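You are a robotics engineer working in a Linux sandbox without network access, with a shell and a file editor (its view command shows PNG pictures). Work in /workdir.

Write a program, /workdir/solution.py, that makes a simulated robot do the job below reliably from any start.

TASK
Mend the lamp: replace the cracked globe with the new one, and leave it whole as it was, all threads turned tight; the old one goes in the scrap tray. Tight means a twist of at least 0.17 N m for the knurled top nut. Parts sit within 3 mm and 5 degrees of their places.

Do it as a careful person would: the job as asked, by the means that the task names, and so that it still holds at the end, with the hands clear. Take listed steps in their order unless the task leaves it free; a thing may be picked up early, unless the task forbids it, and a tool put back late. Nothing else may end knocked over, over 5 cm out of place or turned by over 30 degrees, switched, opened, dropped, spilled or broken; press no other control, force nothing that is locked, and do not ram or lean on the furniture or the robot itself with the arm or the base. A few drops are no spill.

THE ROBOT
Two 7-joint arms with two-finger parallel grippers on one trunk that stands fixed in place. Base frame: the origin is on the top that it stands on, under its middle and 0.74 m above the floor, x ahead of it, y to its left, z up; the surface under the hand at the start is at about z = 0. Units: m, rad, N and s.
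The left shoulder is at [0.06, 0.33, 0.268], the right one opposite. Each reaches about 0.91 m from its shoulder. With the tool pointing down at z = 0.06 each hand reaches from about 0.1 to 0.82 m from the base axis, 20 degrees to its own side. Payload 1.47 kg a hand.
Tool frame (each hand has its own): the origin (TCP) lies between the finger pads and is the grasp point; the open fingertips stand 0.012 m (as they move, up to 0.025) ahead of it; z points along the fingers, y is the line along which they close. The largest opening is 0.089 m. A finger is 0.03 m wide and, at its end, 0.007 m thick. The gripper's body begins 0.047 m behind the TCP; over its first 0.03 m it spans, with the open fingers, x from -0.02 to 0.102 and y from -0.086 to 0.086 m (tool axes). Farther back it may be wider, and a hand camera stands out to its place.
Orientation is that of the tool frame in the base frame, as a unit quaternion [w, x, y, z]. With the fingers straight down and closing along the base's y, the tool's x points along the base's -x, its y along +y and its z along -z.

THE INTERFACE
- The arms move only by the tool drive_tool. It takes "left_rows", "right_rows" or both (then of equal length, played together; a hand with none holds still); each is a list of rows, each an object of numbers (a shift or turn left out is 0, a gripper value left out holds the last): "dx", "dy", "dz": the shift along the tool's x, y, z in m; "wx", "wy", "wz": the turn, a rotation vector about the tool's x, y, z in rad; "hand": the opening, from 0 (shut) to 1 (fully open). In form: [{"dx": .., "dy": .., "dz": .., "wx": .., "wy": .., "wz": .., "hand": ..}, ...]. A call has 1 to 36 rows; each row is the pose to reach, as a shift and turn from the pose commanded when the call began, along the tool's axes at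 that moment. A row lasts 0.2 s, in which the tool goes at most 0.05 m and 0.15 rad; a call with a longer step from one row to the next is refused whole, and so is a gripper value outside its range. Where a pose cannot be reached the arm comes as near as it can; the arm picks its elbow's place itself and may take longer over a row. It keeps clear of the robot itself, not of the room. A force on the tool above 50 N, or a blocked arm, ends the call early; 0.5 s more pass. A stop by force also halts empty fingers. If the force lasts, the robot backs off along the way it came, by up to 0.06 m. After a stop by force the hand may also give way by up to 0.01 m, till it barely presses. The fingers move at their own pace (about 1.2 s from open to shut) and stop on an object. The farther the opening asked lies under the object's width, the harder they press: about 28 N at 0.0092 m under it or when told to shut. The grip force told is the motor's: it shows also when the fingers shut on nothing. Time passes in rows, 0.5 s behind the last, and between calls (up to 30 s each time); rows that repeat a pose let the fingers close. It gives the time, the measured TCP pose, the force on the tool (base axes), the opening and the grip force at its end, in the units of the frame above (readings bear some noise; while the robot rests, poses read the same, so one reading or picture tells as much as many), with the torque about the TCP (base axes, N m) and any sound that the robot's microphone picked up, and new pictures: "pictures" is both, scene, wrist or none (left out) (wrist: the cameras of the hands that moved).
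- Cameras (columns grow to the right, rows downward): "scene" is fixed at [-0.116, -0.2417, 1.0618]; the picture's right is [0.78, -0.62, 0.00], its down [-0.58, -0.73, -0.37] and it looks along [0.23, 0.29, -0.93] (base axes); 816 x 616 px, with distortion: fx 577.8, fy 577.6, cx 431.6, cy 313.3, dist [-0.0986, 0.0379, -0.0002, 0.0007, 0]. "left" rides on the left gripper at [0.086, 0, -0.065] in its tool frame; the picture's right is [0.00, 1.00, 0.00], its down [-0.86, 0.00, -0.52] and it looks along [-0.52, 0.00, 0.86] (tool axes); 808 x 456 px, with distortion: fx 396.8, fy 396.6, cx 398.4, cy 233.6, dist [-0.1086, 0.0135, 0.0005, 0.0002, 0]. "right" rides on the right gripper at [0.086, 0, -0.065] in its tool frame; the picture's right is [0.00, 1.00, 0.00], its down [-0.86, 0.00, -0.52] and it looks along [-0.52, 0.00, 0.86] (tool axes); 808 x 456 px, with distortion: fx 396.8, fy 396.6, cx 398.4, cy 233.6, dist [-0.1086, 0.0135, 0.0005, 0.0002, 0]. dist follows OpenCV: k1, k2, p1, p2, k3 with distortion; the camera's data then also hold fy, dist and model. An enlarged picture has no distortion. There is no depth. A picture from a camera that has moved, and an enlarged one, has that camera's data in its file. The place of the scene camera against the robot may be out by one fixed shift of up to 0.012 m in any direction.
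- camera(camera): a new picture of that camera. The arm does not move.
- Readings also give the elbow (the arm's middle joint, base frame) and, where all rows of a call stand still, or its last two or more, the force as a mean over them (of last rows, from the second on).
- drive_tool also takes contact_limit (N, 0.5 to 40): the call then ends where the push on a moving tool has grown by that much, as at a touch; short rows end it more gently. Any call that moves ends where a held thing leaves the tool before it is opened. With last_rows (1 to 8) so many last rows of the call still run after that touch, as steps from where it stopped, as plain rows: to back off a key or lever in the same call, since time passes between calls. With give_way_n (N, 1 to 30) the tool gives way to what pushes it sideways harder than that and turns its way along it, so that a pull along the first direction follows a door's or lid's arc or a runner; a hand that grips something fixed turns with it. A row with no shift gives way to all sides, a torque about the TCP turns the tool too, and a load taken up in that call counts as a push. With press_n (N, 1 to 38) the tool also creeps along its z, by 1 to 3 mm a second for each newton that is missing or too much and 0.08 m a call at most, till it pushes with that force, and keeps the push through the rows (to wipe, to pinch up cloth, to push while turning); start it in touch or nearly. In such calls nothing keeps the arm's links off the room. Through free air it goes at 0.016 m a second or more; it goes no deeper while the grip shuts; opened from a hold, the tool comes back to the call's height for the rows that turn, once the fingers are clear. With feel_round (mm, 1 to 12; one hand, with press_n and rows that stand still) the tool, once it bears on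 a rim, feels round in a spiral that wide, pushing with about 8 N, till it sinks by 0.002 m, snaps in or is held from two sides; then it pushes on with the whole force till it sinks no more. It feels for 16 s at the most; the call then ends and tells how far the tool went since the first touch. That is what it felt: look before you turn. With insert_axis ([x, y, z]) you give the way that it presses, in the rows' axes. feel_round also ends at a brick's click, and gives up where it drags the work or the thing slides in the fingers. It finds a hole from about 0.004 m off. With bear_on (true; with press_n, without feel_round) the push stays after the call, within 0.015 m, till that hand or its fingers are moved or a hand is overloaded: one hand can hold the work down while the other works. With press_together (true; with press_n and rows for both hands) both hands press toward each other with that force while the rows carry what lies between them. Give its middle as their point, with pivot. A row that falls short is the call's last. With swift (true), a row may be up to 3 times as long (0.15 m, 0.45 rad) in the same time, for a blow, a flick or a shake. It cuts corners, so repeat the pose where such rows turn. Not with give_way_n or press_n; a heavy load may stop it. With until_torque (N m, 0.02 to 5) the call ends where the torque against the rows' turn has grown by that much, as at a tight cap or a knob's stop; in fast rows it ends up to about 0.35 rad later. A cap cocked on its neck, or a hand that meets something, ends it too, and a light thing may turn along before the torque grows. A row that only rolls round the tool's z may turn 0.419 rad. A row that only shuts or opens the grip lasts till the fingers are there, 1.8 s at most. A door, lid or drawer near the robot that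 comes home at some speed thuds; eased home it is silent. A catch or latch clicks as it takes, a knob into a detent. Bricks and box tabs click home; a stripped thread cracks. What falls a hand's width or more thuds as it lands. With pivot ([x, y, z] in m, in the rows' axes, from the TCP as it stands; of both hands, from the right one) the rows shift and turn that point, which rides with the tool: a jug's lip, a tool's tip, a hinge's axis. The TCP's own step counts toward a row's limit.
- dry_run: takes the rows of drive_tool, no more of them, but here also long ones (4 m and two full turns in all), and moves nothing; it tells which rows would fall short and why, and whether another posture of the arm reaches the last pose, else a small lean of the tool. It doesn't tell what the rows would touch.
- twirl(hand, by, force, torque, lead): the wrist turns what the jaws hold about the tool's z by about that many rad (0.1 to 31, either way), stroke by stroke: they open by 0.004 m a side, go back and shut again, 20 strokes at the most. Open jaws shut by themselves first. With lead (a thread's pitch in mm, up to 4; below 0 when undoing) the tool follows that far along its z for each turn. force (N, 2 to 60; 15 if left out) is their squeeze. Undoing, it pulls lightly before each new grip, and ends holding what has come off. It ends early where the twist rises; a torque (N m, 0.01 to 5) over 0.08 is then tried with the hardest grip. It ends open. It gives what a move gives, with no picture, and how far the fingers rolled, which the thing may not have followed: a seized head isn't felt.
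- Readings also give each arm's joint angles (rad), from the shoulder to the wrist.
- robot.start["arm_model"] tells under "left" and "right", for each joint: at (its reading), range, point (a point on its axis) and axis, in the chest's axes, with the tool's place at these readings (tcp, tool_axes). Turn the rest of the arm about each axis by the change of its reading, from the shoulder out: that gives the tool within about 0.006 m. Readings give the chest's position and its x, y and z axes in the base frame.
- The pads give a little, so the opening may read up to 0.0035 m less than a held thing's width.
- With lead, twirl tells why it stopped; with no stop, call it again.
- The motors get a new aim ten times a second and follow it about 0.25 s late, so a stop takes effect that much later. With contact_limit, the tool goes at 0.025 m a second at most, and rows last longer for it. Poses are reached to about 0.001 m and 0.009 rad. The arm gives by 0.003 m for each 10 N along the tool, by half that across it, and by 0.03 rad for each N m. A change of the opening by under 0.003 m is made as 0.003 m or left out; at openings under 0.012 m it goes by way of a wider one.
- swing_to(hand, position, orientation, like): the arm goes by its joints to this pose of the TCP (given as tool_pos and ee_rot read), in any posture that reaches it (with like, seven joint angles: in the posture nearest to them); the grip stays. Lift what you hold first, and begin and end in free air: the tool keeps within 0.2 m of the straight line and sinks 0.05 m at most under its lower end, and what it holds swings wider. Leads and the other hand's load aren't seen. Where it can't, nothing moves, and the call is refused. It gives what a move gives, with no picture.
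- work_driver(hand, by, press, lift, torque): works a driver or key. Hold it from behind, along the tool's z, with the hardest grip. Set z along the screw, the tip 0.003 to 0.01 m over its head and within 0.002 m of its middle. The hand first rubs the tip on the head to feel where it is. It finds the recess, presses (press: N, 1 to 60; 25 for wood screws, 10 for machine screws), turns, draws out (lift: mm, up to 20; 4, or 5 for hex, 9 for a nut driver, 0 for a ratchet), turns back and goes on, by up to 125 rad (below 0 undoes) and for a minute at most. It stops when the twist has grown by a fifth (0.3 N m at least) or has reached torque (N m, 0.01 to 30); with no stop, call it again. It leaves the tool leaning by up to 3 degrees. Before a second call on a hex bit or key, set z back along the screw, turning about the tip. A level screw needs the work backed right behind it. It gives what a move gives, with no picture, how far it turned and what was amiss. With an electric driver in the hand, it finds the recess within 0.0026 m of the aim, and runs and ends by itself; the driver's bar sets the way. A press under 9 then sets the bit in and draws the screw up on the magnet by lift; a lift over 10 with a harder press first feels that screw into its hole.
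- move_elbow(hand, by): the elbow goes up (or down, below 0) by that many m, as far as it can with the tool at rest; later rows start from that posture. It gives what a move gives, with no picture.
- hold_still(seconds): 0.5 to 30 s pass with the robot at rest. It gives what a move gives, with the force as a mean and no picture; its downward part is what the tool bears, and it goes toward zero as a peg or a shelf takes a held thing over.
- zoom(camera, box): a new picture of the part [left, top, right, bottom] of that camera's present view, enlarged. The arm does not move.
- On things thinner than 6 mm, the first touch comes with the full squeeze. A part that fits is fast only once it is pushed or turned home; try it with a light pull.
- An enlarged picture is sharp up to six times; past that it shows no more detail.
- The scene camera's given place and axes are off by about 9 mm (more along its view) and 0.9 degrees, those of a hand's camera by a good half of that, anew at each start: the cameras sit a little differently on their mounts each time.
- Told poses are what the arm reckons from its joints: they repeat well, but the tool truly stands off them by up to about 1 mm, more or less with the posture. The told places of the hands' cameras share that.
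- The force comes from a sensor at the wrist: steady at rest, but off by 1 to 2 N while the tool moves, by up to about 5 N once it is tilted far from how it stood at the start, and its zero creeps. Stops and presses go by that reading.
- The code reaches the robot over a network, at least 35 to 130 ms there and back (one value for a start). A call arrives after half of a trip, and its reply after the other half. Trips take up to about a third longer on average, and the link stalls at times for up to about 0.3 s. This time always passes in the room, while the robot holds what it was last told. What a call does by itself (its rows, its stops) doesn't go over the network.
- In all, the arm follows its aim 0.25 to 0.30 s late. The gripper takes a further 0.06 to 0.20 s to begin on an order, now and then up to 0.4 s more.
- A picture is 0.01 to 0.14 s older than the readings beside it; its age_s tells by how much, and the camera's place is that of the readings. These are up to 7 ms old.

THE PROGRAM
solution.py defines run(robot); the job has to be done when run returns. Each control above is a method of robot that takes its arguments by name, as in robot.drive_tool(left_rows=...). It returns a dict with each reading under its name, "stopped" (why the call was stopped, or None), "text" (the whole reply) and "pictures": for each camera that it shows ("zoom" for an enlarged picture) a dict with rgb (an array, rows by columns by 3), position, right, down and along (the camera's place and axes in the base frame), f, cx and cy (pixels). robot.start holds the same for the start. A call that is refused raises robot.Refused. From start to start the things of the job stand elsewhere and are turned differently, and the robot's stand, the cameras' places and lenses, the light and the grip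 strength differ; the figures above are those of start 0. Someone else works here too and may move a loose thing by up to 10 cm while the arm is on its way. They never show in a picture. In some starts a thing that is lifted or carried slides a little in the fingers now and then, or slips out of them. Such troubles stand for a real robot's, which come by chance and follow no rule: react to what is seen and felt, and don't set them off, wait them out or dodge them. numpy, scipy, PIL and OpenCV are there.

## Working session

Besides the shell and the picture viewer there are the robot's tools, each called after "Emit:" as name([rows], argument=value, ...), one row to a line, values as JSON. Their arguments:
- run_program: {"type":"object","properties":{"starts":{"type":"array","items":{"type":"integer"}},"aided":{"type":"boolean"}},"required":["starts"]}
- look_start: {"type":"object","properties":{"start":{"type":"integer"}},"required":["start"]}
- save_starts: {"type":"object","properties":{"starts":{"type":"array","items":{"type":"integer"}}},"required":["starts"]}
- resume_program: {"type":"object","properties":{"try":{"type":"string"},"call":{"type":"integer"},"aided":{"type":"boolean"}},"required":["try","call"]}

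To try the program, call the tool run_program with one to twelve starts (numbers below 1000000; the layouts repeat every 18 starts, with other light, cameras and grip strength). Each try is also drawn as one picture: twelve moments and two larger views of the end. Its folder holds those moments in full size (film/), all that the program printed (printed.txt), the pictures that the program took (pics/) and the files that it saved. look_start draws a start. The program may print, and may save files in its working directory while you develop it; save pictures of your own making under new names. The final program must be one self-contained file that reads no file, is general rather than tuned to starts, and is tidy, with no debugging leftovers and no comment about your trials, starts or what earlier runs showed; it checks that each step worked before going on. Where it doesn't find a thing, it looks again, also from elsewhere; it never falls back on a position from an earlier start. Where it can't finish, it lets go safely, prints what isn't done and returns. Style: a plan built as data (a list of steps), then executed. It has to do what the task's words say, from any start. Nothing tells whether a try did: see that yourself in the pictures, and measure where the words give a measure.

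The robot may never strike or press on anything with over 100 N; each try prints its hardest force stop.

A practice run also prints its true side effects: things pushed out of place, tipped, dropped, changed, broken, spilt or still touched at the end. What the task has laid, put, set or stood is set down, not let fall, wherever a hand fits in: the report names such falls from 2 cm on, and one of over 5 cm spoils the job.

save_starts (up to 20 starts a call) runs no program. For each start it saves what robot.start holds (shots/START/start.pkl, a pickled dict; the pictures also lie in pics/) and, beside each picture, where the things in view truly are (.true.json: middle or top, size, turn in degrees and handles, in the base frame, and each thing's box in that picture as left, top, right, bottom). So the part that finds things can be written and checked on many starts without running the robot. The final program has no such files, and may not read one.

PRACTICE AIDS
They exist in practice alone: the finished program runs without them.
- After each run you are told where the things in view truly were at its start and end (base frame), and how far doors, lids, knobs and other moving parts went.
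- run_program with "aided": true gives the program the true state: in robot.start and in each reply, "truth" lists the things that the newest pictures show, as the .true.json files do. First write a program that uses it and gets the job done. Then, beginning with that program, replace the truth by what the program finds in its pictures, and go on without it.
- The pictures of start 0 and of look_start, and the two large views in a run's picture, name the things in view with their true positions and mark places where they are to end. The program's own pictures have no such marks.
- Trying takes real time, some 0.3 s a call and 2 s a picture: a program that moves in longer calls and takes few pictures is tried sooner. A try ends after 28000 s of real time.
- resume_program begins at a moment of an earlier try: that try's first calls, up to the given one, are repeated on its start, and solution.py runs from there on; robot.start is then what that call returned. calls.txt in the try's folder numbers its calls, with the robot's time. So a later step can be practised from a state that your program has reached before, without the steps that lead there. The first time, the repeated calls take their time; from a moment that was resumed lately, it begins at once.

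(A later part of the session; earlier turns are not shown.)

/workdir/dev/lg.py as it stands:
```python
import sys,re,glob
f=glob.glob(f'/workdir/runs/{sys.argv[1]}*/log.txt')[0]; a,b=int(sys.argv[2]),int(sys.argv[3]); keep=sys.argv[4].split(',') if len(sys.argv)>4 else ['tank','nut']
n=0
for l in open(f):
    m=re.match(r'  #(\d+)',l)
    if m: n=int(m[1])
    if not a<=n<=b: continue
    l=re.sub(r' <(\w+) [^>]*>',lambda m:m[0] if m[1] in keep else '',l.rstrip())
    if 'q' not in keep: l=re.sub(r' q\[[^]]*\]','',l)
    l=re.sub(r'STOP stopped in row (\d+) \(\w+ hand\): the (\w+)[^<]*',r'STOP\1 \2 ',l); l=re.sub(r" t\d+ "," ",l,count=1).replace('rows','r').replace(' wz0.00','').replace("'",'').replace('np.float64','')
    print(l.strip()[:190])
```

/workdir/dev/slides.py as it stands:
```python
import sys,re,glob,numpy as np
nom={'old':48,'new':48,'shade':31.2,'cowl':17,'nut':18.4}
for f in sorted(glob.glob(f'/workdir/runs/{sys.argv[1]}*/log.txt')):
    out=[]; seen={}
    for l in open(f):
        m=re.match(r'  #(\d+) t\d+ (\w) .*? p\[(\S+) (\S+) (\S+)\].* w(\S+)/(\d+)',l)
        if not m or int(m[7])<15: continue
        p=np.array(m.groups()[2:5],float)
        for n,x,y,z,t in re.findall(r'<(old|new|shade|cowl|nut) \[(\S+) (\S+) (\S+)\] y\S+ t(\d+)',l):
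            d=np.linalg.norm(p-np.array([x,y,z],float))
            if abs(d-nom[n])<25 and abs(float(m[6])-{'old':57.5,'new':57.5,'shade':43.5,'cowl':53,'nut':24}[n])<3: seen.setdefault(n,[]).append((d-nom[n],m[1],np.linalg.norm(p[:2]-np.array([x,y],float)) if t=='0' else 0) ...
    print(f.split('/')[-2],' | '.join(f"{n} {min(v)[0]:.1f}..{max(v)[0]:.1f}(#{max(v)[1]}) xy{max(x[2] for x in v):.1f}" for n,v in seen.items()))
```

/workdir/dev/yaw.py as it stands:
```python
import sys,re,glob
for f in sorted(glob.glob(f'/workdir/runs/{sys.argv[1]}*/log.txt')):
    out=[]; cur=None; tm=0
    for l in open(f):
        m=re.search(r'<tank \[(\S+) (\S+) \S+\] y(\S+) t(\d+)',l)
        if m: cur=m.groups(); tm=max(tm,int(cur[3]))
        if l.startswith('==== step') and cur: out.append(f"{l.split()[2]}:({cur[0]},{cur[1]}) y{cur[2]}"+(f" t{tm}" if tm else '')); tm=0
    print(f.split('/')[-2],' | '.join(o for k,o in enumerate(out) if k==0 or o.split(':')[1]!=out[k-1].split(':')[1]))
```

Emit:
run_program(starts=[58,60,61,62,64,65], aided=true)

```text
start 58: the program ran to its end; ended at 631 s after 418 calls; force stops 0; side effects: none; picture: runs/039_start58/film.png
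truly, at the start (base frame, m): new globe middle [0.287, 0.029, 0.04], turned 143.0 degrees; lamp shade middle [0.438, -0.198, 0.179], turned 135.0 degrees; vent cowl middle [0.438, -0.198, 0.207], turned 135.0 degrees; knurled top nut middle [0.438, -0.198, 0.224], turned 135.0 degrees; cracked globe middle [0.438, -0.198, 0.134], turned 135.0 degrees; scrap tray top [0.642, -0.438, 0.004], turned 106.0 degrees; lamp tank middle [0.438, -0.198, 0.112], turned 135.0 degrees
truly, at the end (base frame, m): new globe middle [0.441, -0.199, 0.134], turned 123.0 degrees; lamp shade middle [0.441, -0.199, 0.178], turned 152.0 degrees; vent cowl middle [0.441, -0.199, 0.207], turned 153.0 degrees; knurled top nut middle [0.44, -0.199, 0.223], turned 171.0 degrees; cracked globe middle [0.642, -0.438, 0.044], turned 57.0 degrees; scrap tray top [0.642, -0.438, 0.004], turned 106.0 degrees; lamp tank middle [0.44, -0.199, 0.112], turned 131.0 degrees
find the lamp, the scrap tray and the new globe: the right camera is set
The lamp is mended.
real 1357 cpu 75 sim 631.2 pics 39 MB 381

start 60: the program ran to its end; ended at 722 s after 428 calls; force stops 0; side effects: none; picture: runs/039_start60/film.png
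truly, at the start (base frame, m): new globe middle [0.258, -0.01, 0.04], turned 177.0 degrees; lamp shade middle [0.438, -0.198, 0.179], turned 135.0 degrees; vent cowl middle [0.438, -0.198, 0.207], turned 135.0 degrees; knurled top nut middle [0.438, -0.198, 0.224], turned 135.0 degrees; cracked globe middle [0.438, -0.198, 0.134], turned 135.0 degrees; scrap tray top [0.633, -0.312, 0.004], turned 119.0 degrees; lamp tank middle [0.438, -0.198, 0.112], turned 135.0 degrees
truly, at the end (base frame, m): new globe middle [0.441, -0.195, 0.134], turned 134.0 degrees; lamp shade middle [0.441, -0.195, 0.178], turned 168.0 degrees; vent cowl middle [0.441, -0.195, 0.207], turned -134.0 degrees; knurled top nut middle [0.441, -0.195, 0.223], turned -173.0 degrees; cracked globe middle [0.634, -0.316, 0.044], turned 135.0 degrees; scrap tray top [0.633, -0.312, 0.004], turned 119.0 degrees; lamp tank middle [0.441, -0.195, 0.112], turned 138.0 degrees; scrap tray middle [0.633, -0.312, 0.02], turned 119.0 degrees; lamp leaflet middle [0.393, -0.564, 0.133], turned 137.0 degrees
find the lamp, the scrap tray and the new globe: the right camera is set
put the shade back: the shade is not in the fingers
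put the shade back: the shade stands elsewhere
The lamp is mended.
real 1584 cpu 93 sim 722.2 pics 43 MB 374

start 61: the program ran to its end; ended at 657 s after 417 calls; force stops 0; side effects: none; picture: runs/039_start61/film.png
truly, at the start (base frame, m): new globe middle [0.49, -0.061, 0.04], turned -92.0 degrees; lamp shade middle [0.438, -0.198, 0.179], turned 135.0 degrees; vent cowl middle [0.438, -0.198, 0.207], turned 135.0 degrees; knurled top nut middle [0.438, -0.198, 0.224], turned 135.0 degrees; cracked globe middle [0.438, -0.198, 0.134], turned 135.0 degrees; scrap tray top [0.543, -0.365, 0.004], turned 123.0 degrees; lamp leaflet middle [0.421, -0.597, 0.133], turned 130.0 degrees; lamp tank middle [0.438, -0.198, 0.112], turned 135.0 degrees; scrap tray middle [0.543, -0.365, 0.02], turned 123.0 degrees
truly, at the end (base frame, m): new globe middle [0.442, -0.2, 0.134], turned -97.0 degrees; lamp shade middle [0.442, -0.2, 0.178], turned 122.0 degrees; vent cowl middle [0.442, -0.2, 0.207], turned 120.0 degrees; knurled top nut middle [0.441, -0.2, 0.223], turned 111.0 degrees; cracked globe middle [0.542, -0.366, 0.044], turned 134.0 degrees; lamp tank middle [0.441, -0.2, 0.112], turned 123.0 degrees; scrap tray middle [0.543, -0.365, 0.02], turned 123.0 degrees
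find the lamp, the scrap tray and the new globe: the right camera is set
The lamp is mended.
real 1563 cpu 81 sim 656.4 pics 40 MB 370

start 62: the program ran to its end; ended at 696 s after 412 calls; force stops 0; side effects: none; picture: runs/039_start62/film.png
truly, at the start (base frame, m): new globe middle [0.271, 0.008, 0.04], turned -117.0 degrees; lamp shade middle [0.438, -0.198, 0.179], turned 135.0 degrees; vent cowl middle [0.438, -0.198, 0.207], turned 135.0 degrees; knurled top nut middle [0.438, -0.198, 0.224], turned 135.0 degrees; cracked globe middle [0.438, -0.198, 0.134], turned 135.0 degrees; scrap tray top [0.618, -0.294, 0.004], turned 158.0 degrees; lamp leaflet middle [0.454, -0.64, 0.133], turned 140.0 degrees; lamp tank middle [0.438, -0.198, 0.112], turned 135.0 degrees
truly, at the end (base frame, m): new globe middle [0.443, -0.195, 0.134], turned -133.0 degrees; lamp shade middle [0.443, -0.195, 0.178], turned 97.0 degrees; vent cowl middle [0.443, -0.195, 0.207], turned 61.0 degrees; knurled top nut middle [0.442, -0.195, 0.223], turned 112.0 degrees; cracked globe middle [0.619, -0.294, 0.044], turned 101.0 degrees; scrap tray top [0.618, -0.294, 0.004], turned 158.0 degrees; lamp tank middle [0.442, -0.195, 0.112], turned 139.0 degrees; scrap tray middle [0.618, -0.294, 0.02], turned 158.0 degrees
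find the lamp, the scrap tray and the new globe: the right camera is set
The lamp is mended.
real 1467 cpu 76 sim 695.9 pics 40 MB 373

start 64: the program ran to its end; ended at 742 s after 494 calls; force stops 0; side effects: none; picture: runs/039_start64/film.png
truly, at the start (base frame, m): new globe middle [0.122, -0.193, 0.04], turned 177.0 degrees; lamp shade middle [0.13, -0.05, 0.179], turned -90.0 degrees; vent cowl middle [0.13, -0.05, 0.207], turned -90.0 degrees; knurled top nut middle [0.13, -0.05, 0.224], turned -90.0 degrees; scrap tray top [0.182, 0.153, 0.004], turned -117.0 degrees; lamp leaflet middle [0.423, 0.227, 0.133], turned -84.0 degrees
truly, at the end (base frame, m): lamp shade middle [0.129, -0.055, 0.178], turned -125.0 degrees; vent cowl middle [0.129, -0.055, 0.207], turned -98.0 degrees; knurled top nut middle [0.129, -0.054, 0.223], turned -125.0 degrees; cracked globe middle [0.184, 0.152, 0.044], turned -101.0 degrees; scrap tray top [0.182, 0.153, 0.004], turned -117.0 degrees; lamp tank middle [0.129, -0.054, 0.112], turned -95.0 degrees; scrap tray middle [0.182, 0.153, 0.02], turned -117.0 degrees
find the lamp, the scrap tray and the new globe: the new globe is nowhere to be seen
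find the lamp, the scrap tray and the new globe: the left camera is set
fit the new globe: the new globe was not under the hand
The lamp is mended.
real 1620 cpu 110 sim 742.1 pics 89 MB 508

start 65: the program ran to its end; ended at 704 s after 417 calls; force stops 0; side effects: none; picture: runs/039_start65/film.png
truly, at the start (base frame, m): new globe middle [0.37, -0.006, 0.04], turned 31.0 degrees; lamp shade middle [0.438, -0.198, 0.179], turned 135.0 degrees; vent cowl middle [0.438, -0.198, 0.207], turned 135.0 degrees; knurled top nut middle [0.438, -0.198, 0.224], turned 135.0 degrees; cracked globe middle [0.438, -0.198, 0.134], turned 135.0 degrees; scrap tray top [0.589, -0.302, 0.004], turned 159.0 degrees; lamp leaflet middle [0.481, -0.566, 0.133], turned 118.0 degrees; lamp tank middle [0.438, -0.198, 0.112], turned 135.0 degrees
truly, at the end (base frame, m): new globe middle [0.44, -0.195, 0.134], turned 2.0 degrees; lamp shade middle [0.44, -0.194, 0.178], turned 174.0 degrees; vent cowl middle [0.441, -0.194, 0.207], turned 108.0 degrees; knurled top nut middle [0.44, -0.194, 0.223], turned 142.0 degrees; cracked globe middle [0.589, -0.303, 0.044], turned 138.0 degrees; scrap tray top [0.589, -0.302, 0.004], turned 159.0 degrees; lamp tank middle [0.44, -0.194, 0.112], turned 135.0 degrees; scrap tray middle [0.589, -0.302, 0.02], turned 159.0 degrees
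find the lamp, the scrap tray and the new globe: the right camera is set
set the shade aside: the right arm was stopped: stopped in row 4 (right hand): the arm was blocked; the commanded pose is now the measured one
The lamp is mended.
real 1550 cpu 87 sim 704.1 pics 40 MB 378
```

```bash
cd /workdir; python3 dev/slides.py 039; python3 dev/yaw.py 039; grep -n "is not in the fingers" -B16 -A32 runs/039_start60/log.txt | cut -c1-330 | sed 's/ q\[[^]]*\]//'
```

```text
039_start58 nut -1.3..0.6(#290) xy1.2 | cowl -0.7..0.0(#246) xy1.1 | shade -0.8..0.6(#228) xy1.0 | old -0.8..0.2(#195) xy0.9 | new -0.7..0.2(#212) xy0.8
039_start60 nut -1.2..0.8(#271) xy1.8 | cowl -0.5..0.7(#163) xy1.0 | shade -0.5..0.7(#236) xy1.3 | old 0.2..1.0(#197) xy1.5 | new -0.3..1.1(#209) xy0.5
039_start61 nut -1.1..0.6(#151) xy1.7 | cowl -0.6..0.4(#162) xy1.4 | shade -0.7..0.5(#178) xy1.6 | old -0.5..-0.1(#198) xy0.8 | new -0.5..0.2(#213) xy1.2
039_start62 nut -0.8..0.7(#151) xy1.7 | cowl -0.8..0.7(#241) xy1.2 | shade -0.8..0.2(#225) xy1.2 | old -0.3..0.5(#192) xy0.5 | new -0.3..0.5(#211) xy0.4
039_start64 nut -0.8..1.1(#451) xy1.6 | cowl -0.7..0.6(#326) xy1.0 | shade -0.1..0.7(#238) xy0.9 | old -0.3..0.3(#250) xy1.4 | new -0.3..0.3(#296) xy1.2
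039_start65 nut -0.8..0.9(#324) xy2.3 | cowl 0.0..1.4(#246) xy1.6 | shade -0.5..7.3(#187) xy1.4 | old -0.1..0.7(#198) xy1.1 | new 0.1..0.8(#215) xy1.1
039_start58 11:(440,-199) y132
039_start60 3:(440,-196) y137
039_start61 3:(440,-198) y136 | 11:(442,-200) y124
039_start62 3:(440,-196) y138 | 11:(442,-195) y139
039_start64 1:(130,-50) y-90 | 11:(129,-54) y-92 | 12:(129,-54) y-94
039_start65 3:(440,-197) y139 | 10:(439,-195) y139 | 11:(440,-194) y136
286-  #213 t384 r rows28 wz0.00 {'contact': 5} p[439.1 -195.2 196.2] e[0.1 0.2 0.2] r[2 -1 -0] w57.7/26 F[0.0 0.3 -0.9] T0.00 <new [440 -196 148] y135 t1>
287-  #214 t387 r rows12 wz0.00 {'contact': 3.5} p[439.6 -195.1 182.6] e[0.6 0.3 10.6] r[2 -1 -0] w57.7/27 F[-0.2 0.0 0.1] T0.00 STOP stopped in row 9 (right hand): the force on the tool changed by as much as was asked; the commanded pose now lies on the row's line, as far along as t <new
288-  #215 t388 r rows1 wz0.00  p[439.6 -195.1 182.6] e[0.6 0.3 0.0] r[2 -1 -0] w88.8/0 F[-0.1 0.1 -0.4] T0.02
289-  #216 t390 r rows4 wz0.00  p[438.6 -195.8 339.8] e[-0.4 -0.4 -0.2] r[3 -2 -0] w88.8/0 F[-0.1 0.3 -0.3] T0.00
290-==== step 7 put the shade back at call 216
291- take right cost 3.8 shade
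292- travel right cost 3.8
293-  #217 t393 r swing  p[276.0 -134.8 340.1] e[-0.3 -0.2 0.1] r[-2 -4 3] w88.8/0 F[0.0 0.1 -0.4] T-0.01
294-  #218 camera {'camera': 'right'}
295-    fit shade v[25] foot[275.6 -134.7 -0.0] d[-0.7 -0.0 -0.0] tilt[0 0] found 0.94
296-  #219 t395 r rows7 wz0.00  p[275.7 -135.3 83.0] e[0.1 -0.6 0.0] r[-3 3 1] w68.1/0 F[0.1 0.1 -0.3] T0.01
297-  #220 camera {'camera': 'right'}
298-    fit shade v[26] foot[275.7 -134.7 0.0] d[0.0 0.0 0.0] tilt[0 -0] found 0.97
299-  #221 t398 r rows7 wz0.00 {'contact': 5} p[275.9 -134.9 52.6] e[0.2 -0.2 -0.1] r[-3 -1 0] w68.1/0 F[0.0 0.2 -0.1] T0.00
300-  #222 t400 r rows1 wz0.00  p[275.9 -134.9 52.7] e[0.2 -0.2 0.0] r[-3 -1 0] w42.9/28 F[0.2 0.1 -0.3] T0.00
301-  #223 t401 r rows8 wz0.00  p[275.3 -135.1 204.8] e[-0.4 -0.4 -135.2] r[6 -5 3] w9.6/2 F[-0.1 0.0 -0.7] T0.00 STOP stopped in row 5 (right hand): the held thing left the tool; the commanded pose is now the measured one <shade [256 -151 22] y170 t0>
302:put the shade back: the shade is not in the fingers
303- recover
304-  #224 t403 r rows1 wz0.00  p[275.5 -134.8 205.0] e[0.2 0.3 0.2] r[-1 3 0] w68.1/0 F[0.0 0.0 -0.4] T0.00
305-  #225 t405 r rows4 wz0.00  p[275.2 -135.4 340.4] e[-0.1 -0.3 0.4] r[0 0 0] w68.1/0 F[-0.2 0.0 -0.2] T0.01
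306- take right cost 3.1 shade
307- travel right cost 3.1
308-  #226 t408 r swing  p[275.1 -135.2 340.0] e[-0.1 0.2 0.0] r[4 -2 4] w68.1/0 F[0.0 0.1 -0.6] T0.01
309-  #227 camera {'camera': 'right'}
310-    fit shade v[27] foot[283.1 -131.6 -0.0] d[7.9 3.8 -0.0] tilt[-0 0] found 0.08
311-    search shade v[27] 0.15: 0.85[256 -149]
312-    fit shade v[27] foot[255.5 -150.8 -0.0] d[-0.2 -1.9 -0.0] tilt[-0 0] found 0.89
313-put the shade back: the shade stands elsewhere
314- recover
315- take right cost 6.7 shade
316- travel right cost 6.7
317-  #228 t412 r swing  p[255.2 -151.1 340.3] e[-0.3 -0.3 0.3] r[7 -5 -3] w68.1/0 F[0.0 0.1 -0.3] T0.00
318-  #229 camera {'camera': 'right'}
319-    fit shade v[28] foot[255.0 -151.1 -0.0] d[-0.5 -0.3 -0.0] tilt[-0 0] found 0.89
320-  #230 t414 r rows7 wz0.00  p[254.7 -151.8 83.6] e[-0.3 -0.7 0.6] r[2 -1 -3] w68.1/0 F[0.1 0.1 0.0] T0.01
321-  #231 camera {'camera': 'right'}
322-    fit shade v[29] foot[255.0 -150.9 0.0] d[-0.0 0.2 0.0] tilt[0 0] found 0.93
323-  #232 t417 r rows7 wz0.00 {'contact': 5} p[254.8 -151.4 53.1] e[-0.2 -0.5 0.4] r[3 -3 -3] w68.1/0 F[0.0 -0.1 -0.1] T0.01
324-  #233 t419 r rows1 wz0.00  p[254.8 -151.4 53.2] e[-0.2 -0.5 0.5] r[3 -3 -3] w42.2/28 F[0.0 0.1 -0.1] T0.00
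325-  #234 t421 r rows8 wz0.00  p[255.3 -150.9 339.9] e[0.3 -0.0 -0.1] r[4 -2 -3] w42.2/28 F[-0.1 -0.3 -1.0] T0.00 <shade [256 -151 309] y169 t0>
326- travel right cost 1.1
327-  #235 t425 r swing  p[437.9 -195.4 340.6] e[-1.0 0.1 0.6] r[3 1 2] w42.2/28 F[-0.2 0.2 -1.2] T0.01 <shade [439 -196 309] y169 t0>
328- put_on_lamp right
329-  #236 t427 r rows2 wz0.00  p[400.3 -151.2 296.9] e[0.5 0.5 -0.3] r[1 2 2] w42.2/27 F[-0.2 0.0 -1.1] T0.01 <shade [401 -152 265] y169 t0>
330-  #237 camera {'camera': 'right'}
331-    fit shade v[30] foot[400.2 -151.0 243.9] d[0.2 -0.1 0.3] tilt[2 -1] found 0.99
332-    fit shade v[30] foot[400.2 -151.1 244.0] d[0.2 -0.1 0.2] tilt[4 -1] found 0.97
333-    fit lamp v[30] foot[439.5 -195.3 0.0] d[0.5 0.3 0.0] tilt[-0 -0] found 0.86
334-  #238 t429 r rows2 wz0.00  p[439.1 -195.6 297.6] e[-0.4 -0.2 0.1] r[3 1 2] w42.2/27 F[-0.2 0.1 -1.4] T0.00 <shade [440 -196 266] y169 t0>
```

```bash
cd /workdir; grep -n "was stopped" -B16 -A22 runs/039_start65/log.txt | cut -c1-300; python3 dev/lg.py 039_start64 0 75 new | grep -v "camera {" | cut -c1-150
```

```text
219-    fit lamp v[15] foot[439.9 -196.1 0.0] d[0.3 0.2 0.0] tilt[-0 -0] found 0.95
220-  #175 t303 r rows3 wz-0.00  p[440.6 -196.1 240.3] e[0.7 -0.0 0.3] r[2 1 1] w68.0/0 F[-0.4 -0.4 -0.1] T0.00 q[0.49 -0.23 -0.14 2.24 -0.03 1.13 -0.81]
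221-  #176 camera {'camera': 'right'}
222-    fit lamp v[16] foot[439.8 -196.3 0.0] d[-0.1 -0.2 0.0] tilt[0 0] found 0.89
223-    fit shade v[16] foot[439.8 -196.3 157.0] d[-0.0 0.0 0.0] tilt[0 0] found 0.95
224-  #177 t305 r rows7 wz-0.00 {'contact': 5} p[440.7 -195.7 209.2] e[0.9 0.6 -0.5] r[2 1 1] w67.6/0 F[-0.6 -0.3 -0.1] T0.00 q[0.48 -0.20 -0.14 2.31 -0.03 1.03 -0.81]
225-  #178 t308 r rows1 wz0.00  p[440.6 -195.7 209.4] e[0.8 0.6 -0.3] r[2 1 1] w41.6/28 F[-0.5 -0.2 0.0] T0.00 q[0.48 -0.20 -0.14 2.31 -0.03 1.03 -0.81]
226-  #179 t311 r rows10 wz-0.00 {'contact': np.float64(7.0)} p[440.2 -196.1 242.0] e[0.4 0.2 -0.4] r[2 1 1] w41.6/28 F[-0.3 -0.6 -0.8] T-0.01 q[0.48 -0.23 -0.13 2.24 -0.03 1.13 -0.81] <shade [440 -197 209] y139 t0>
227-  #180 t312 r rows3 wz-0.00  p[439.7 -196.8 339.3] e[-0.1 -0.5 -0.7] r[2 1 4] w41.6/28 F[-0.7 -0.4 -0.9] T0.00 q[0.48 -0.26 -0.12 1.99 -0.03 1.41 -0.81] <shade [439 -198 306] y139 t0>
228- set_aside 
229- travel right cost 11.0
230-  #181 t315 r swing  p[305.2 -299.6 340.5] e[0.2 0.4 0.5] r[1 -1 -4] w41.6/28 F[-0.2 -0.4 -0.9] T-0.01 q[0.41 -0.81 -0.17 2.37 -0.12 1.58 -1.20] <shade [305 -301 307] y157 t0>
231-  #182 camera {'camera': 'right'}
232-    fit shade v[17] foot[305.4 -299.6 286.4] d[-0.1 0.2 1.4] tilt[-1 -1] found 0.63
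233-    fit shade v[17] foot[305.3 -300.5 285.9] d[-0.8 0.1 1.9] tilt[-1 4] found 0.93
234-  #183 t316 r rows5 wz-0.00  p[306.0 -299.2 275.4] e[1.0 -0.0 130.8] r[-1 10 -4] w41.6/28 F[-0.2 -0.6 -0.7] T-0.01 q[0.40 -0.83 -0.20 2.56 -0.14 1.42 -1.20] STOP stopped in row 4 (right hand): the arm was blocked; the commanded pose is now the measured one <shade [306 -301 242] y157 t1>
235:set the shade aside: the right arm was stopped: stopped in row 4 (right hand): the arm was blocked; the commanded pose is now the measured one
236- recover
237-  #184 t318 r rows2 wz0.00  p[306.0 -299.6 339.9] e[0.0 -0.4 -0.1] r[-1 1 0] w41.6/28 F[-0.4 -0.4 -1.0] T-0.01 q[0.41 -0.80 -0.17 2.36 -0.12 1.58 -1.20] <shade [305 -301 303] y157 t1>
238- set_aside 
239- travel right cost 2.6
240-  #185 t321 r swing  p[274.4 150.6 340.1] e[-0.6 0.6 0.1] r[-2 4 3] w41.6/28 F[-0.6 -0.2 -0.8] T0.00 q[1.13 0.17 0.02 1.51 -0.00 1.46 -1.95] like[1.27 0.17 -0.13 1.51 0.02 1.46 -1.97] <shade [275 151 303] y-110 t0>
241-  #186 camera {'camera': 'right'}
242-    fit shade v[18] foot[275.3 150.3 285.2] d[-0.3 -0.2 0.3] tilt[-1 2] found 0.26
243-    fit shade v[18] foot[276.1 150.8 282.0] d[-1.1 0.3 3.5] tilt[3 2] found 0.89
244-  #187 t323 r rows5 wz-0.00  p[273.0 150.0 148.5] e[-0.1 0.3 0.4] r[-2 4 -1] w41.6/28 F[-0.6 -0.7 -0.9] T0.01 q[1.19 0.27 -0.04 1.94 0.02 0.94 -1.96] <shade [274 150 110] y-110 t0>
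245-  #188 t327 r rows17 wz-0.00 {'contact': 5} p[273.1 149.7 62.8] e[-0.0 0.0 -0.3] r[4 2 -1] w41.6/28 F[-0.2 -0.4 -0.7] T-0.01 q[1.21 0.41 -0.06 2.01 0.04 0.72 -1.98] <shade [274 150 25] y-110 t0>
246-  #189 t329 r rows8 wz-0.00 {'contact': 3.5} p[273.0 149.6 59.9] e[-0.1 -0.1 11.8] r[2 2 -1] w41.6/28 F[-0.5 -0.4 0.0] T-0.01 q[1.21 0.41 -0.06 2.01 0.04 0.71 -1.97] STOP stopped in row 4 (right hand): the force on the tool changed by as much as was asked; the commanded pose now lies on the row'
247-  #190 t330 r rows1 wz0.00  p[273.0 149.6 59.8] e[-0.1 -0.1 -0.1] r[2 2 -0] w67.6/0 F[-0.5 -0.6 -0.1] T-0.01 q[1.21 0.41 -0.06 2.01 0.04 0.71 -1.98]
248-  #191 t333 r rows8 wz-0.00  p[273.0 149.2 340.6] e[-0.1 -0.5 0.6] r[4 -0 -0] w67.6/0 F[-0.4 -0.8 -0.1] T0.00 q[1.15 0.16 -0.00 1.52 0.00 1.46 -1.95]
249-==== step 5 put the cracked globe in the scrap tray at call 191
250- take right cost 1.4 cracked globe
251- travel right cost 1.4
252-  #192 t337 r swing  p[440.3 -195.7 339.5] e[0.5 0.6 -0.5] r[-1 -2 -0] w67.6/0 F[0.0 -0.6 -0.1] T0.00 q[0.50 -0.26 -0.14 1.99 -0.04 1.41 -1.59]
253-  #193 camera {'camera': 'right'}
254-    fit lamp v[19] foot[439.7 -196.0 0.0] d[-0.1 0.3 0.0] tilt[-0 0] found 0.90
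255-  #194 t339 r rows4 wz-0.00  p[439.9 -195.6 213.8] e[0.2 0.4 -0.2] r[-2 1 -0] w88.4/0 F[-0.1 -0.5 -0.1] T0.00 q[0.49 -0.21 -0.14 2.30 -0.04 1.05 -1.60]
256-  #195 camera {'camera': 'right'}
257-    fit lamp v[20] foot[439.7 -196.5 0.0] d[-0.0 -0.5 0.0] tilt[-0 0] found 0.83
==== step 0 find the lamp, the scrap tray and the new globe at call 0
hunt lamp
search lamp v[0, 1, 2] 0.75: 0.25[135 -27] 0.13[369 105] 0.13[327 99]
hunt tray
search Tray v[0, 1, 2] 0.75: 0.47[195 183] 0.45[195 165] 0.44[177 195]
hunt new globe
search new v[0, 1, 2] 0.75: 0.40[195 129] 0.14[333 399] 0.14[465 369]
travel left cost 36.9
#1 l swing  p[480.0 330.0 450.4] e[-0.1 -0.1 0.4] r[1 -4 4] w88.8/0 F[-0.1 0.1 0.6] T-0.01 like[0.04 -0.12 -0.03 1.52 -0.00 1.73 -1.60]
search new v[3, 4, 5] 0.75: 0.15[441 33] 0.14[411 21] 0.14[-255 717]
travel right cost 35.5
#5 r swing  p[480.8 -330.8 449.3] e[0.7 -0.9 -0.7] r[3 5 -0] w88.8/0 F[0.3 0.3 -0.2] T-0.01
search new v[6, 7, 8] 0.75: 0.14[507 201] 0.14[-129 507] 0.13[429 291]
travel left cost 1.0
#9 l swing  p[353.5 29.7 449.8] e[0.8 0.9 -0.2] r[-2 -2 0] w88.8/0 F[-0.1 0.2 0.1] T-0.01 like[0.60 -0.12 0.18 1.52 0.02 1.73 -2.00]
search new v[9, 10, 11] 0.75: 0.16[573 351] 0.15[537 507] 0.12[351 315]
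travel right cost 51.6
#13 r swing  p[353.6 -630.3 449.7] e[0.9 0.9 -0.3] r[-1 -1 5] w88.8/0 F[0.1 0.3 -0.2] T-0.01
search new v[12, 13, 14] 0.75: 0.17[567 345] 0.14[525 309] 0.11[483 219]
travel left cost 52.2
#17 l swing  p[373.4 609.6 450.8] e[1.5 -1.5 0.4] r[-1 -2 -2] w88.8/0 F[0.1 -0.2 0.2] T0.00
#18 l swing  p[352.7 630.6 450.0] e[-0.0 -0.8 0.0] r[1 -1 0] w88.8/0 F[0.1 0.0 0.2] T-0.01
search new v[15, 16, 17] 0.75: 0.18[-189 681] 0.15[579 351] 0.13[-219 507]
travel right cost 1.8
#22 r swing  p[372.7 -49.7 450.8] e[0.8 -0.9 0.5] r[-2 -1 -0] w88.8/0 F[0.3 0.3 0.3] T0.00 like[0.56 -0.12 0.15 1.52 0.02 1.73 -2.40]
#23 r swing  p[352.7 -28.8 450.1] e[-0.0 -0.2 0.1] r[-2 -2 -0] w88.8/0 F[0.2 0.3 0.1] T0.00 like[0.60 -0.12 0.18 1.52 0.02 1.73 -2.40]
search new v[18, 19, 20] 0.75: 0.18[-165 681] 0.13[825 -639] 0.13[825 -675]
find the lamp, the scrap tray and the new globe: the new globe is nowhere to be seen
recover
hunt new globe
search new v[0, 1, 2] 0.75: 0.40[195 129] 0.14[333 399] 0.14[465 369]
travel left cost 37.0
#27 l swing  p[480.2 329.0 449.8] e[0.1 -1.1 -0.2] r[1 3 0] w88.8/0 F[0.0 0.0 0.2] T-0.01
search new v[21, 22, 23] 0.75: 0.13[447 219] 0.12[483 45] 0.11[345 309]
travel right cost 34.4
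#31 r swing  p[480.3 -328.0 450.2] e[0.2 1.9 0.2] r[-5 4 -0] w88.8/0 F[0.3 0.4 0.2] T0.01 like[0.04 -0.12 -0.03 1.52 -0.00 1.73 -2.40]
search new v[24, 25, 26] 0.75: 0.14[-219 507] 0.14[-213 507] 0.14[-177 507]
travel left cost 1.1
#35 l swing  p[353.7 30.0 449.5] e[1.0 1.2 -0.5] r[2 4 2] w88.8/0 F[-0.1 0.1 0.4] T-0.01
search new v[27, 28, 29] 0.75: 0.17[609 351] 0.12[609 285] 0.12[495 375]
travel right cost 51.3
#39 r swing  p[350.9 -631.0 450.3] e[-1.8 0.2 0.3] r[0 -6 -0] w88.8/0 F[-0.1 0.9 0.8] T0.00
search new v[30, 31, 32] 0.75: 0.18[603 357] 0.12[489 375] 0.12[-279 597]
travel left cost 52.1
#43 l swing  p[372.7 609.9 450.1] e[0.7 -1.3 -0.3] r[-1 -2 -1] w88.8/0 F[0.0 -0.3 0.5] T0.00
#44 l swing  p[352.9 631.3 450.0] e[0.2 -0.1 0.0] r[0 0 -3] w88.8/0 F[0.2 0.3 0.4] T0.00
search new v[33, 34, 35] 0.75: 0.17[-165 681] 0.16[555 339] 0.16[-189 693]
travel right cost 1.8
#48 r swing  p[371.4 -45.5 450.0] e[-0.5 3.3 -0.3] r[-2 -3 4] w88.8/0 F[0.3 0.5 0.3] T0.00
#49 r swing  p[353.0 -29.1 449.8] e[0.3 -0.5 -0.2] r[2 -2 -2] w88.8/0 F[0.6 0.4 0.0] T0.00
search new v[36, 37, 38] 0.75: 0.20[-189 693] 0.14[603 369] 0.14[609 303]
travel left cost 2.9
#53 r swing  p[334.0 -275.5 550.3] e[-0.5 -1.2 0.3] r[3 -5 1] w88.8/0 F[-0.5 0.4 -0.1] T-0.01
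#54 l swing  p[343.5 73.3 380.1] e[1.4 0.8 -0.1] r[2 -2 -5] w88.8/0 F[-0.2 -0.1 0.4] T-0.01
#55 l swing  p[135.8 -26.5 340.0] e[0.8 0.5 0.0] r[1 -2 -1] w88.8/0 F[-0.1 -0.1 0.3] T0.00
search lamp v[39] 0.15: 0.72[130 -50] 0.21[121 20] 0.16[49 -34]
calibrate left lamp
#57 l r19 wz-2.45  p[131.3 -49.6 282.3] e[0.8 -0.1 -0.5] r[-4 2 -4] w88.8/0 F[0.0 0.1 0.1] T0.00
#59 l r14 wz-1.75  p[135.6 -26.9 340.1] e[0.6 0.1 0.1] r[-1 -2 -0] w88.8/0 F[0.0 0.0 0.2] T0.00
fit lamp v[39, 40, 41] foot[130.4 -50.2 -0.0] d[-0.1 -0.7 -0.0] tilt[0 0] found 0.92 mount[-2.5 -3.3 -4.3 1.5 -2.8 -0.5]
find the lamp, the scrap tray and the new globe: the left camera is set
recover
search lamp v[42] 0.06:
search Tray v[0, 1, 2, 39, 40, 41, 42] 0.09: 0.74[182 169] 0.70[184 164] 0.60[182 154]
search new v[0, 1, 2, 39, 40, 41, 42] 0.09: 0.19[-277 635] 0.12[-208 665] 0.12[-206 665]
==== step 1 loosen the top nut at call 61
wrench
travel left cost 4.2
#62 l swing  p[130.5 -50.0 339.5] e[0.1 0.2 -0.5] r[-1 1 -0] w88.8/0 F[-0.3 0.2 0.3] T-0.01
fit lamp v[43] foot[130.2 -50.3 -0.0] d[-0.2 -0.0 -0.0] tilt[0 0] found 0.96
#64 l r2 wz-0.00  p[130.5 -49.6 273.8] e[0.3 0.7 -0.2] r[0 3 -0] w45.6/0 F[-0.2 0.1 0.1] T0.00
fit lamp v[44] foot[130.3 -50.3 -0.0] d[0.1 -0.0 0.0] tilt[0 0] found 0.88
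#66 l r7 wz-0.00 {contact: 5} p[130.6 -50.4 241.6] e[0.3 -0.1 -0.2] r[2 4 -0] w45.6/0 F[-0.3 -0.2 0.2] T-0.01
#67 l r1  p[130.5 -50.3 241.6] e[0.2 -0.0 -0.2] r[2 4 -0] w24.8/27 F[-0.6 0.0 0.3] T0.00
#68 l r1  p[130.5 -50.3 241.6] e[0.2 -0.0 -0.2] r[2 4 -0] w35.2/0 F[-0.1 -0.2 0.1] T0.00
#69 l r1 wz-0.26  p[130.5 -50.3 241.3] e[0.2 -0.0 -0.5] r[1 4 1] w35.2/0 F[0.2 0.1 0.1] T0.00
#70 l r1  p[130.6 -50.3 241.4] e[0.3 -0.0 -0.4] r[1 4 -0] w24.4/28 F[0.2 0.2 0.3] T0.01
#71 l r1  p[130.6 -50.2 241.3] e[0.3 0.1 -0.5] r[1 4 -0] w34.8/0 F[-0.1 0.1 0.2] T-0.01
#72 l r1 wz-0.26  p[130.8 -50.1 241.7] e[0.5 0.2 -0.1] r[-0 -4 6] w34.8/0 F[-0.6 -0.2 -0.2] T0.00
#73 l r1  p[130.6 -50.0 241.4] e[0.3 0.3 -0.4] r[-0 0 1] w23.6/28 F[1.5 0.0 0.4] T-0.05
#74 l r1  p[130.5 -50.0 241.3] e[0.2 0.3 -0.5] r[-0 0 1] w34.8/0 F[0.0 0.1 0.2] T0.00
#75 l r1 wz-0.26  p[130.2 -50.1 242.1] e[-0.1 0.2 0.3] r[-0 0 4] w34.8/0 F[-0.2 0.4 0.3] T-0.01
```

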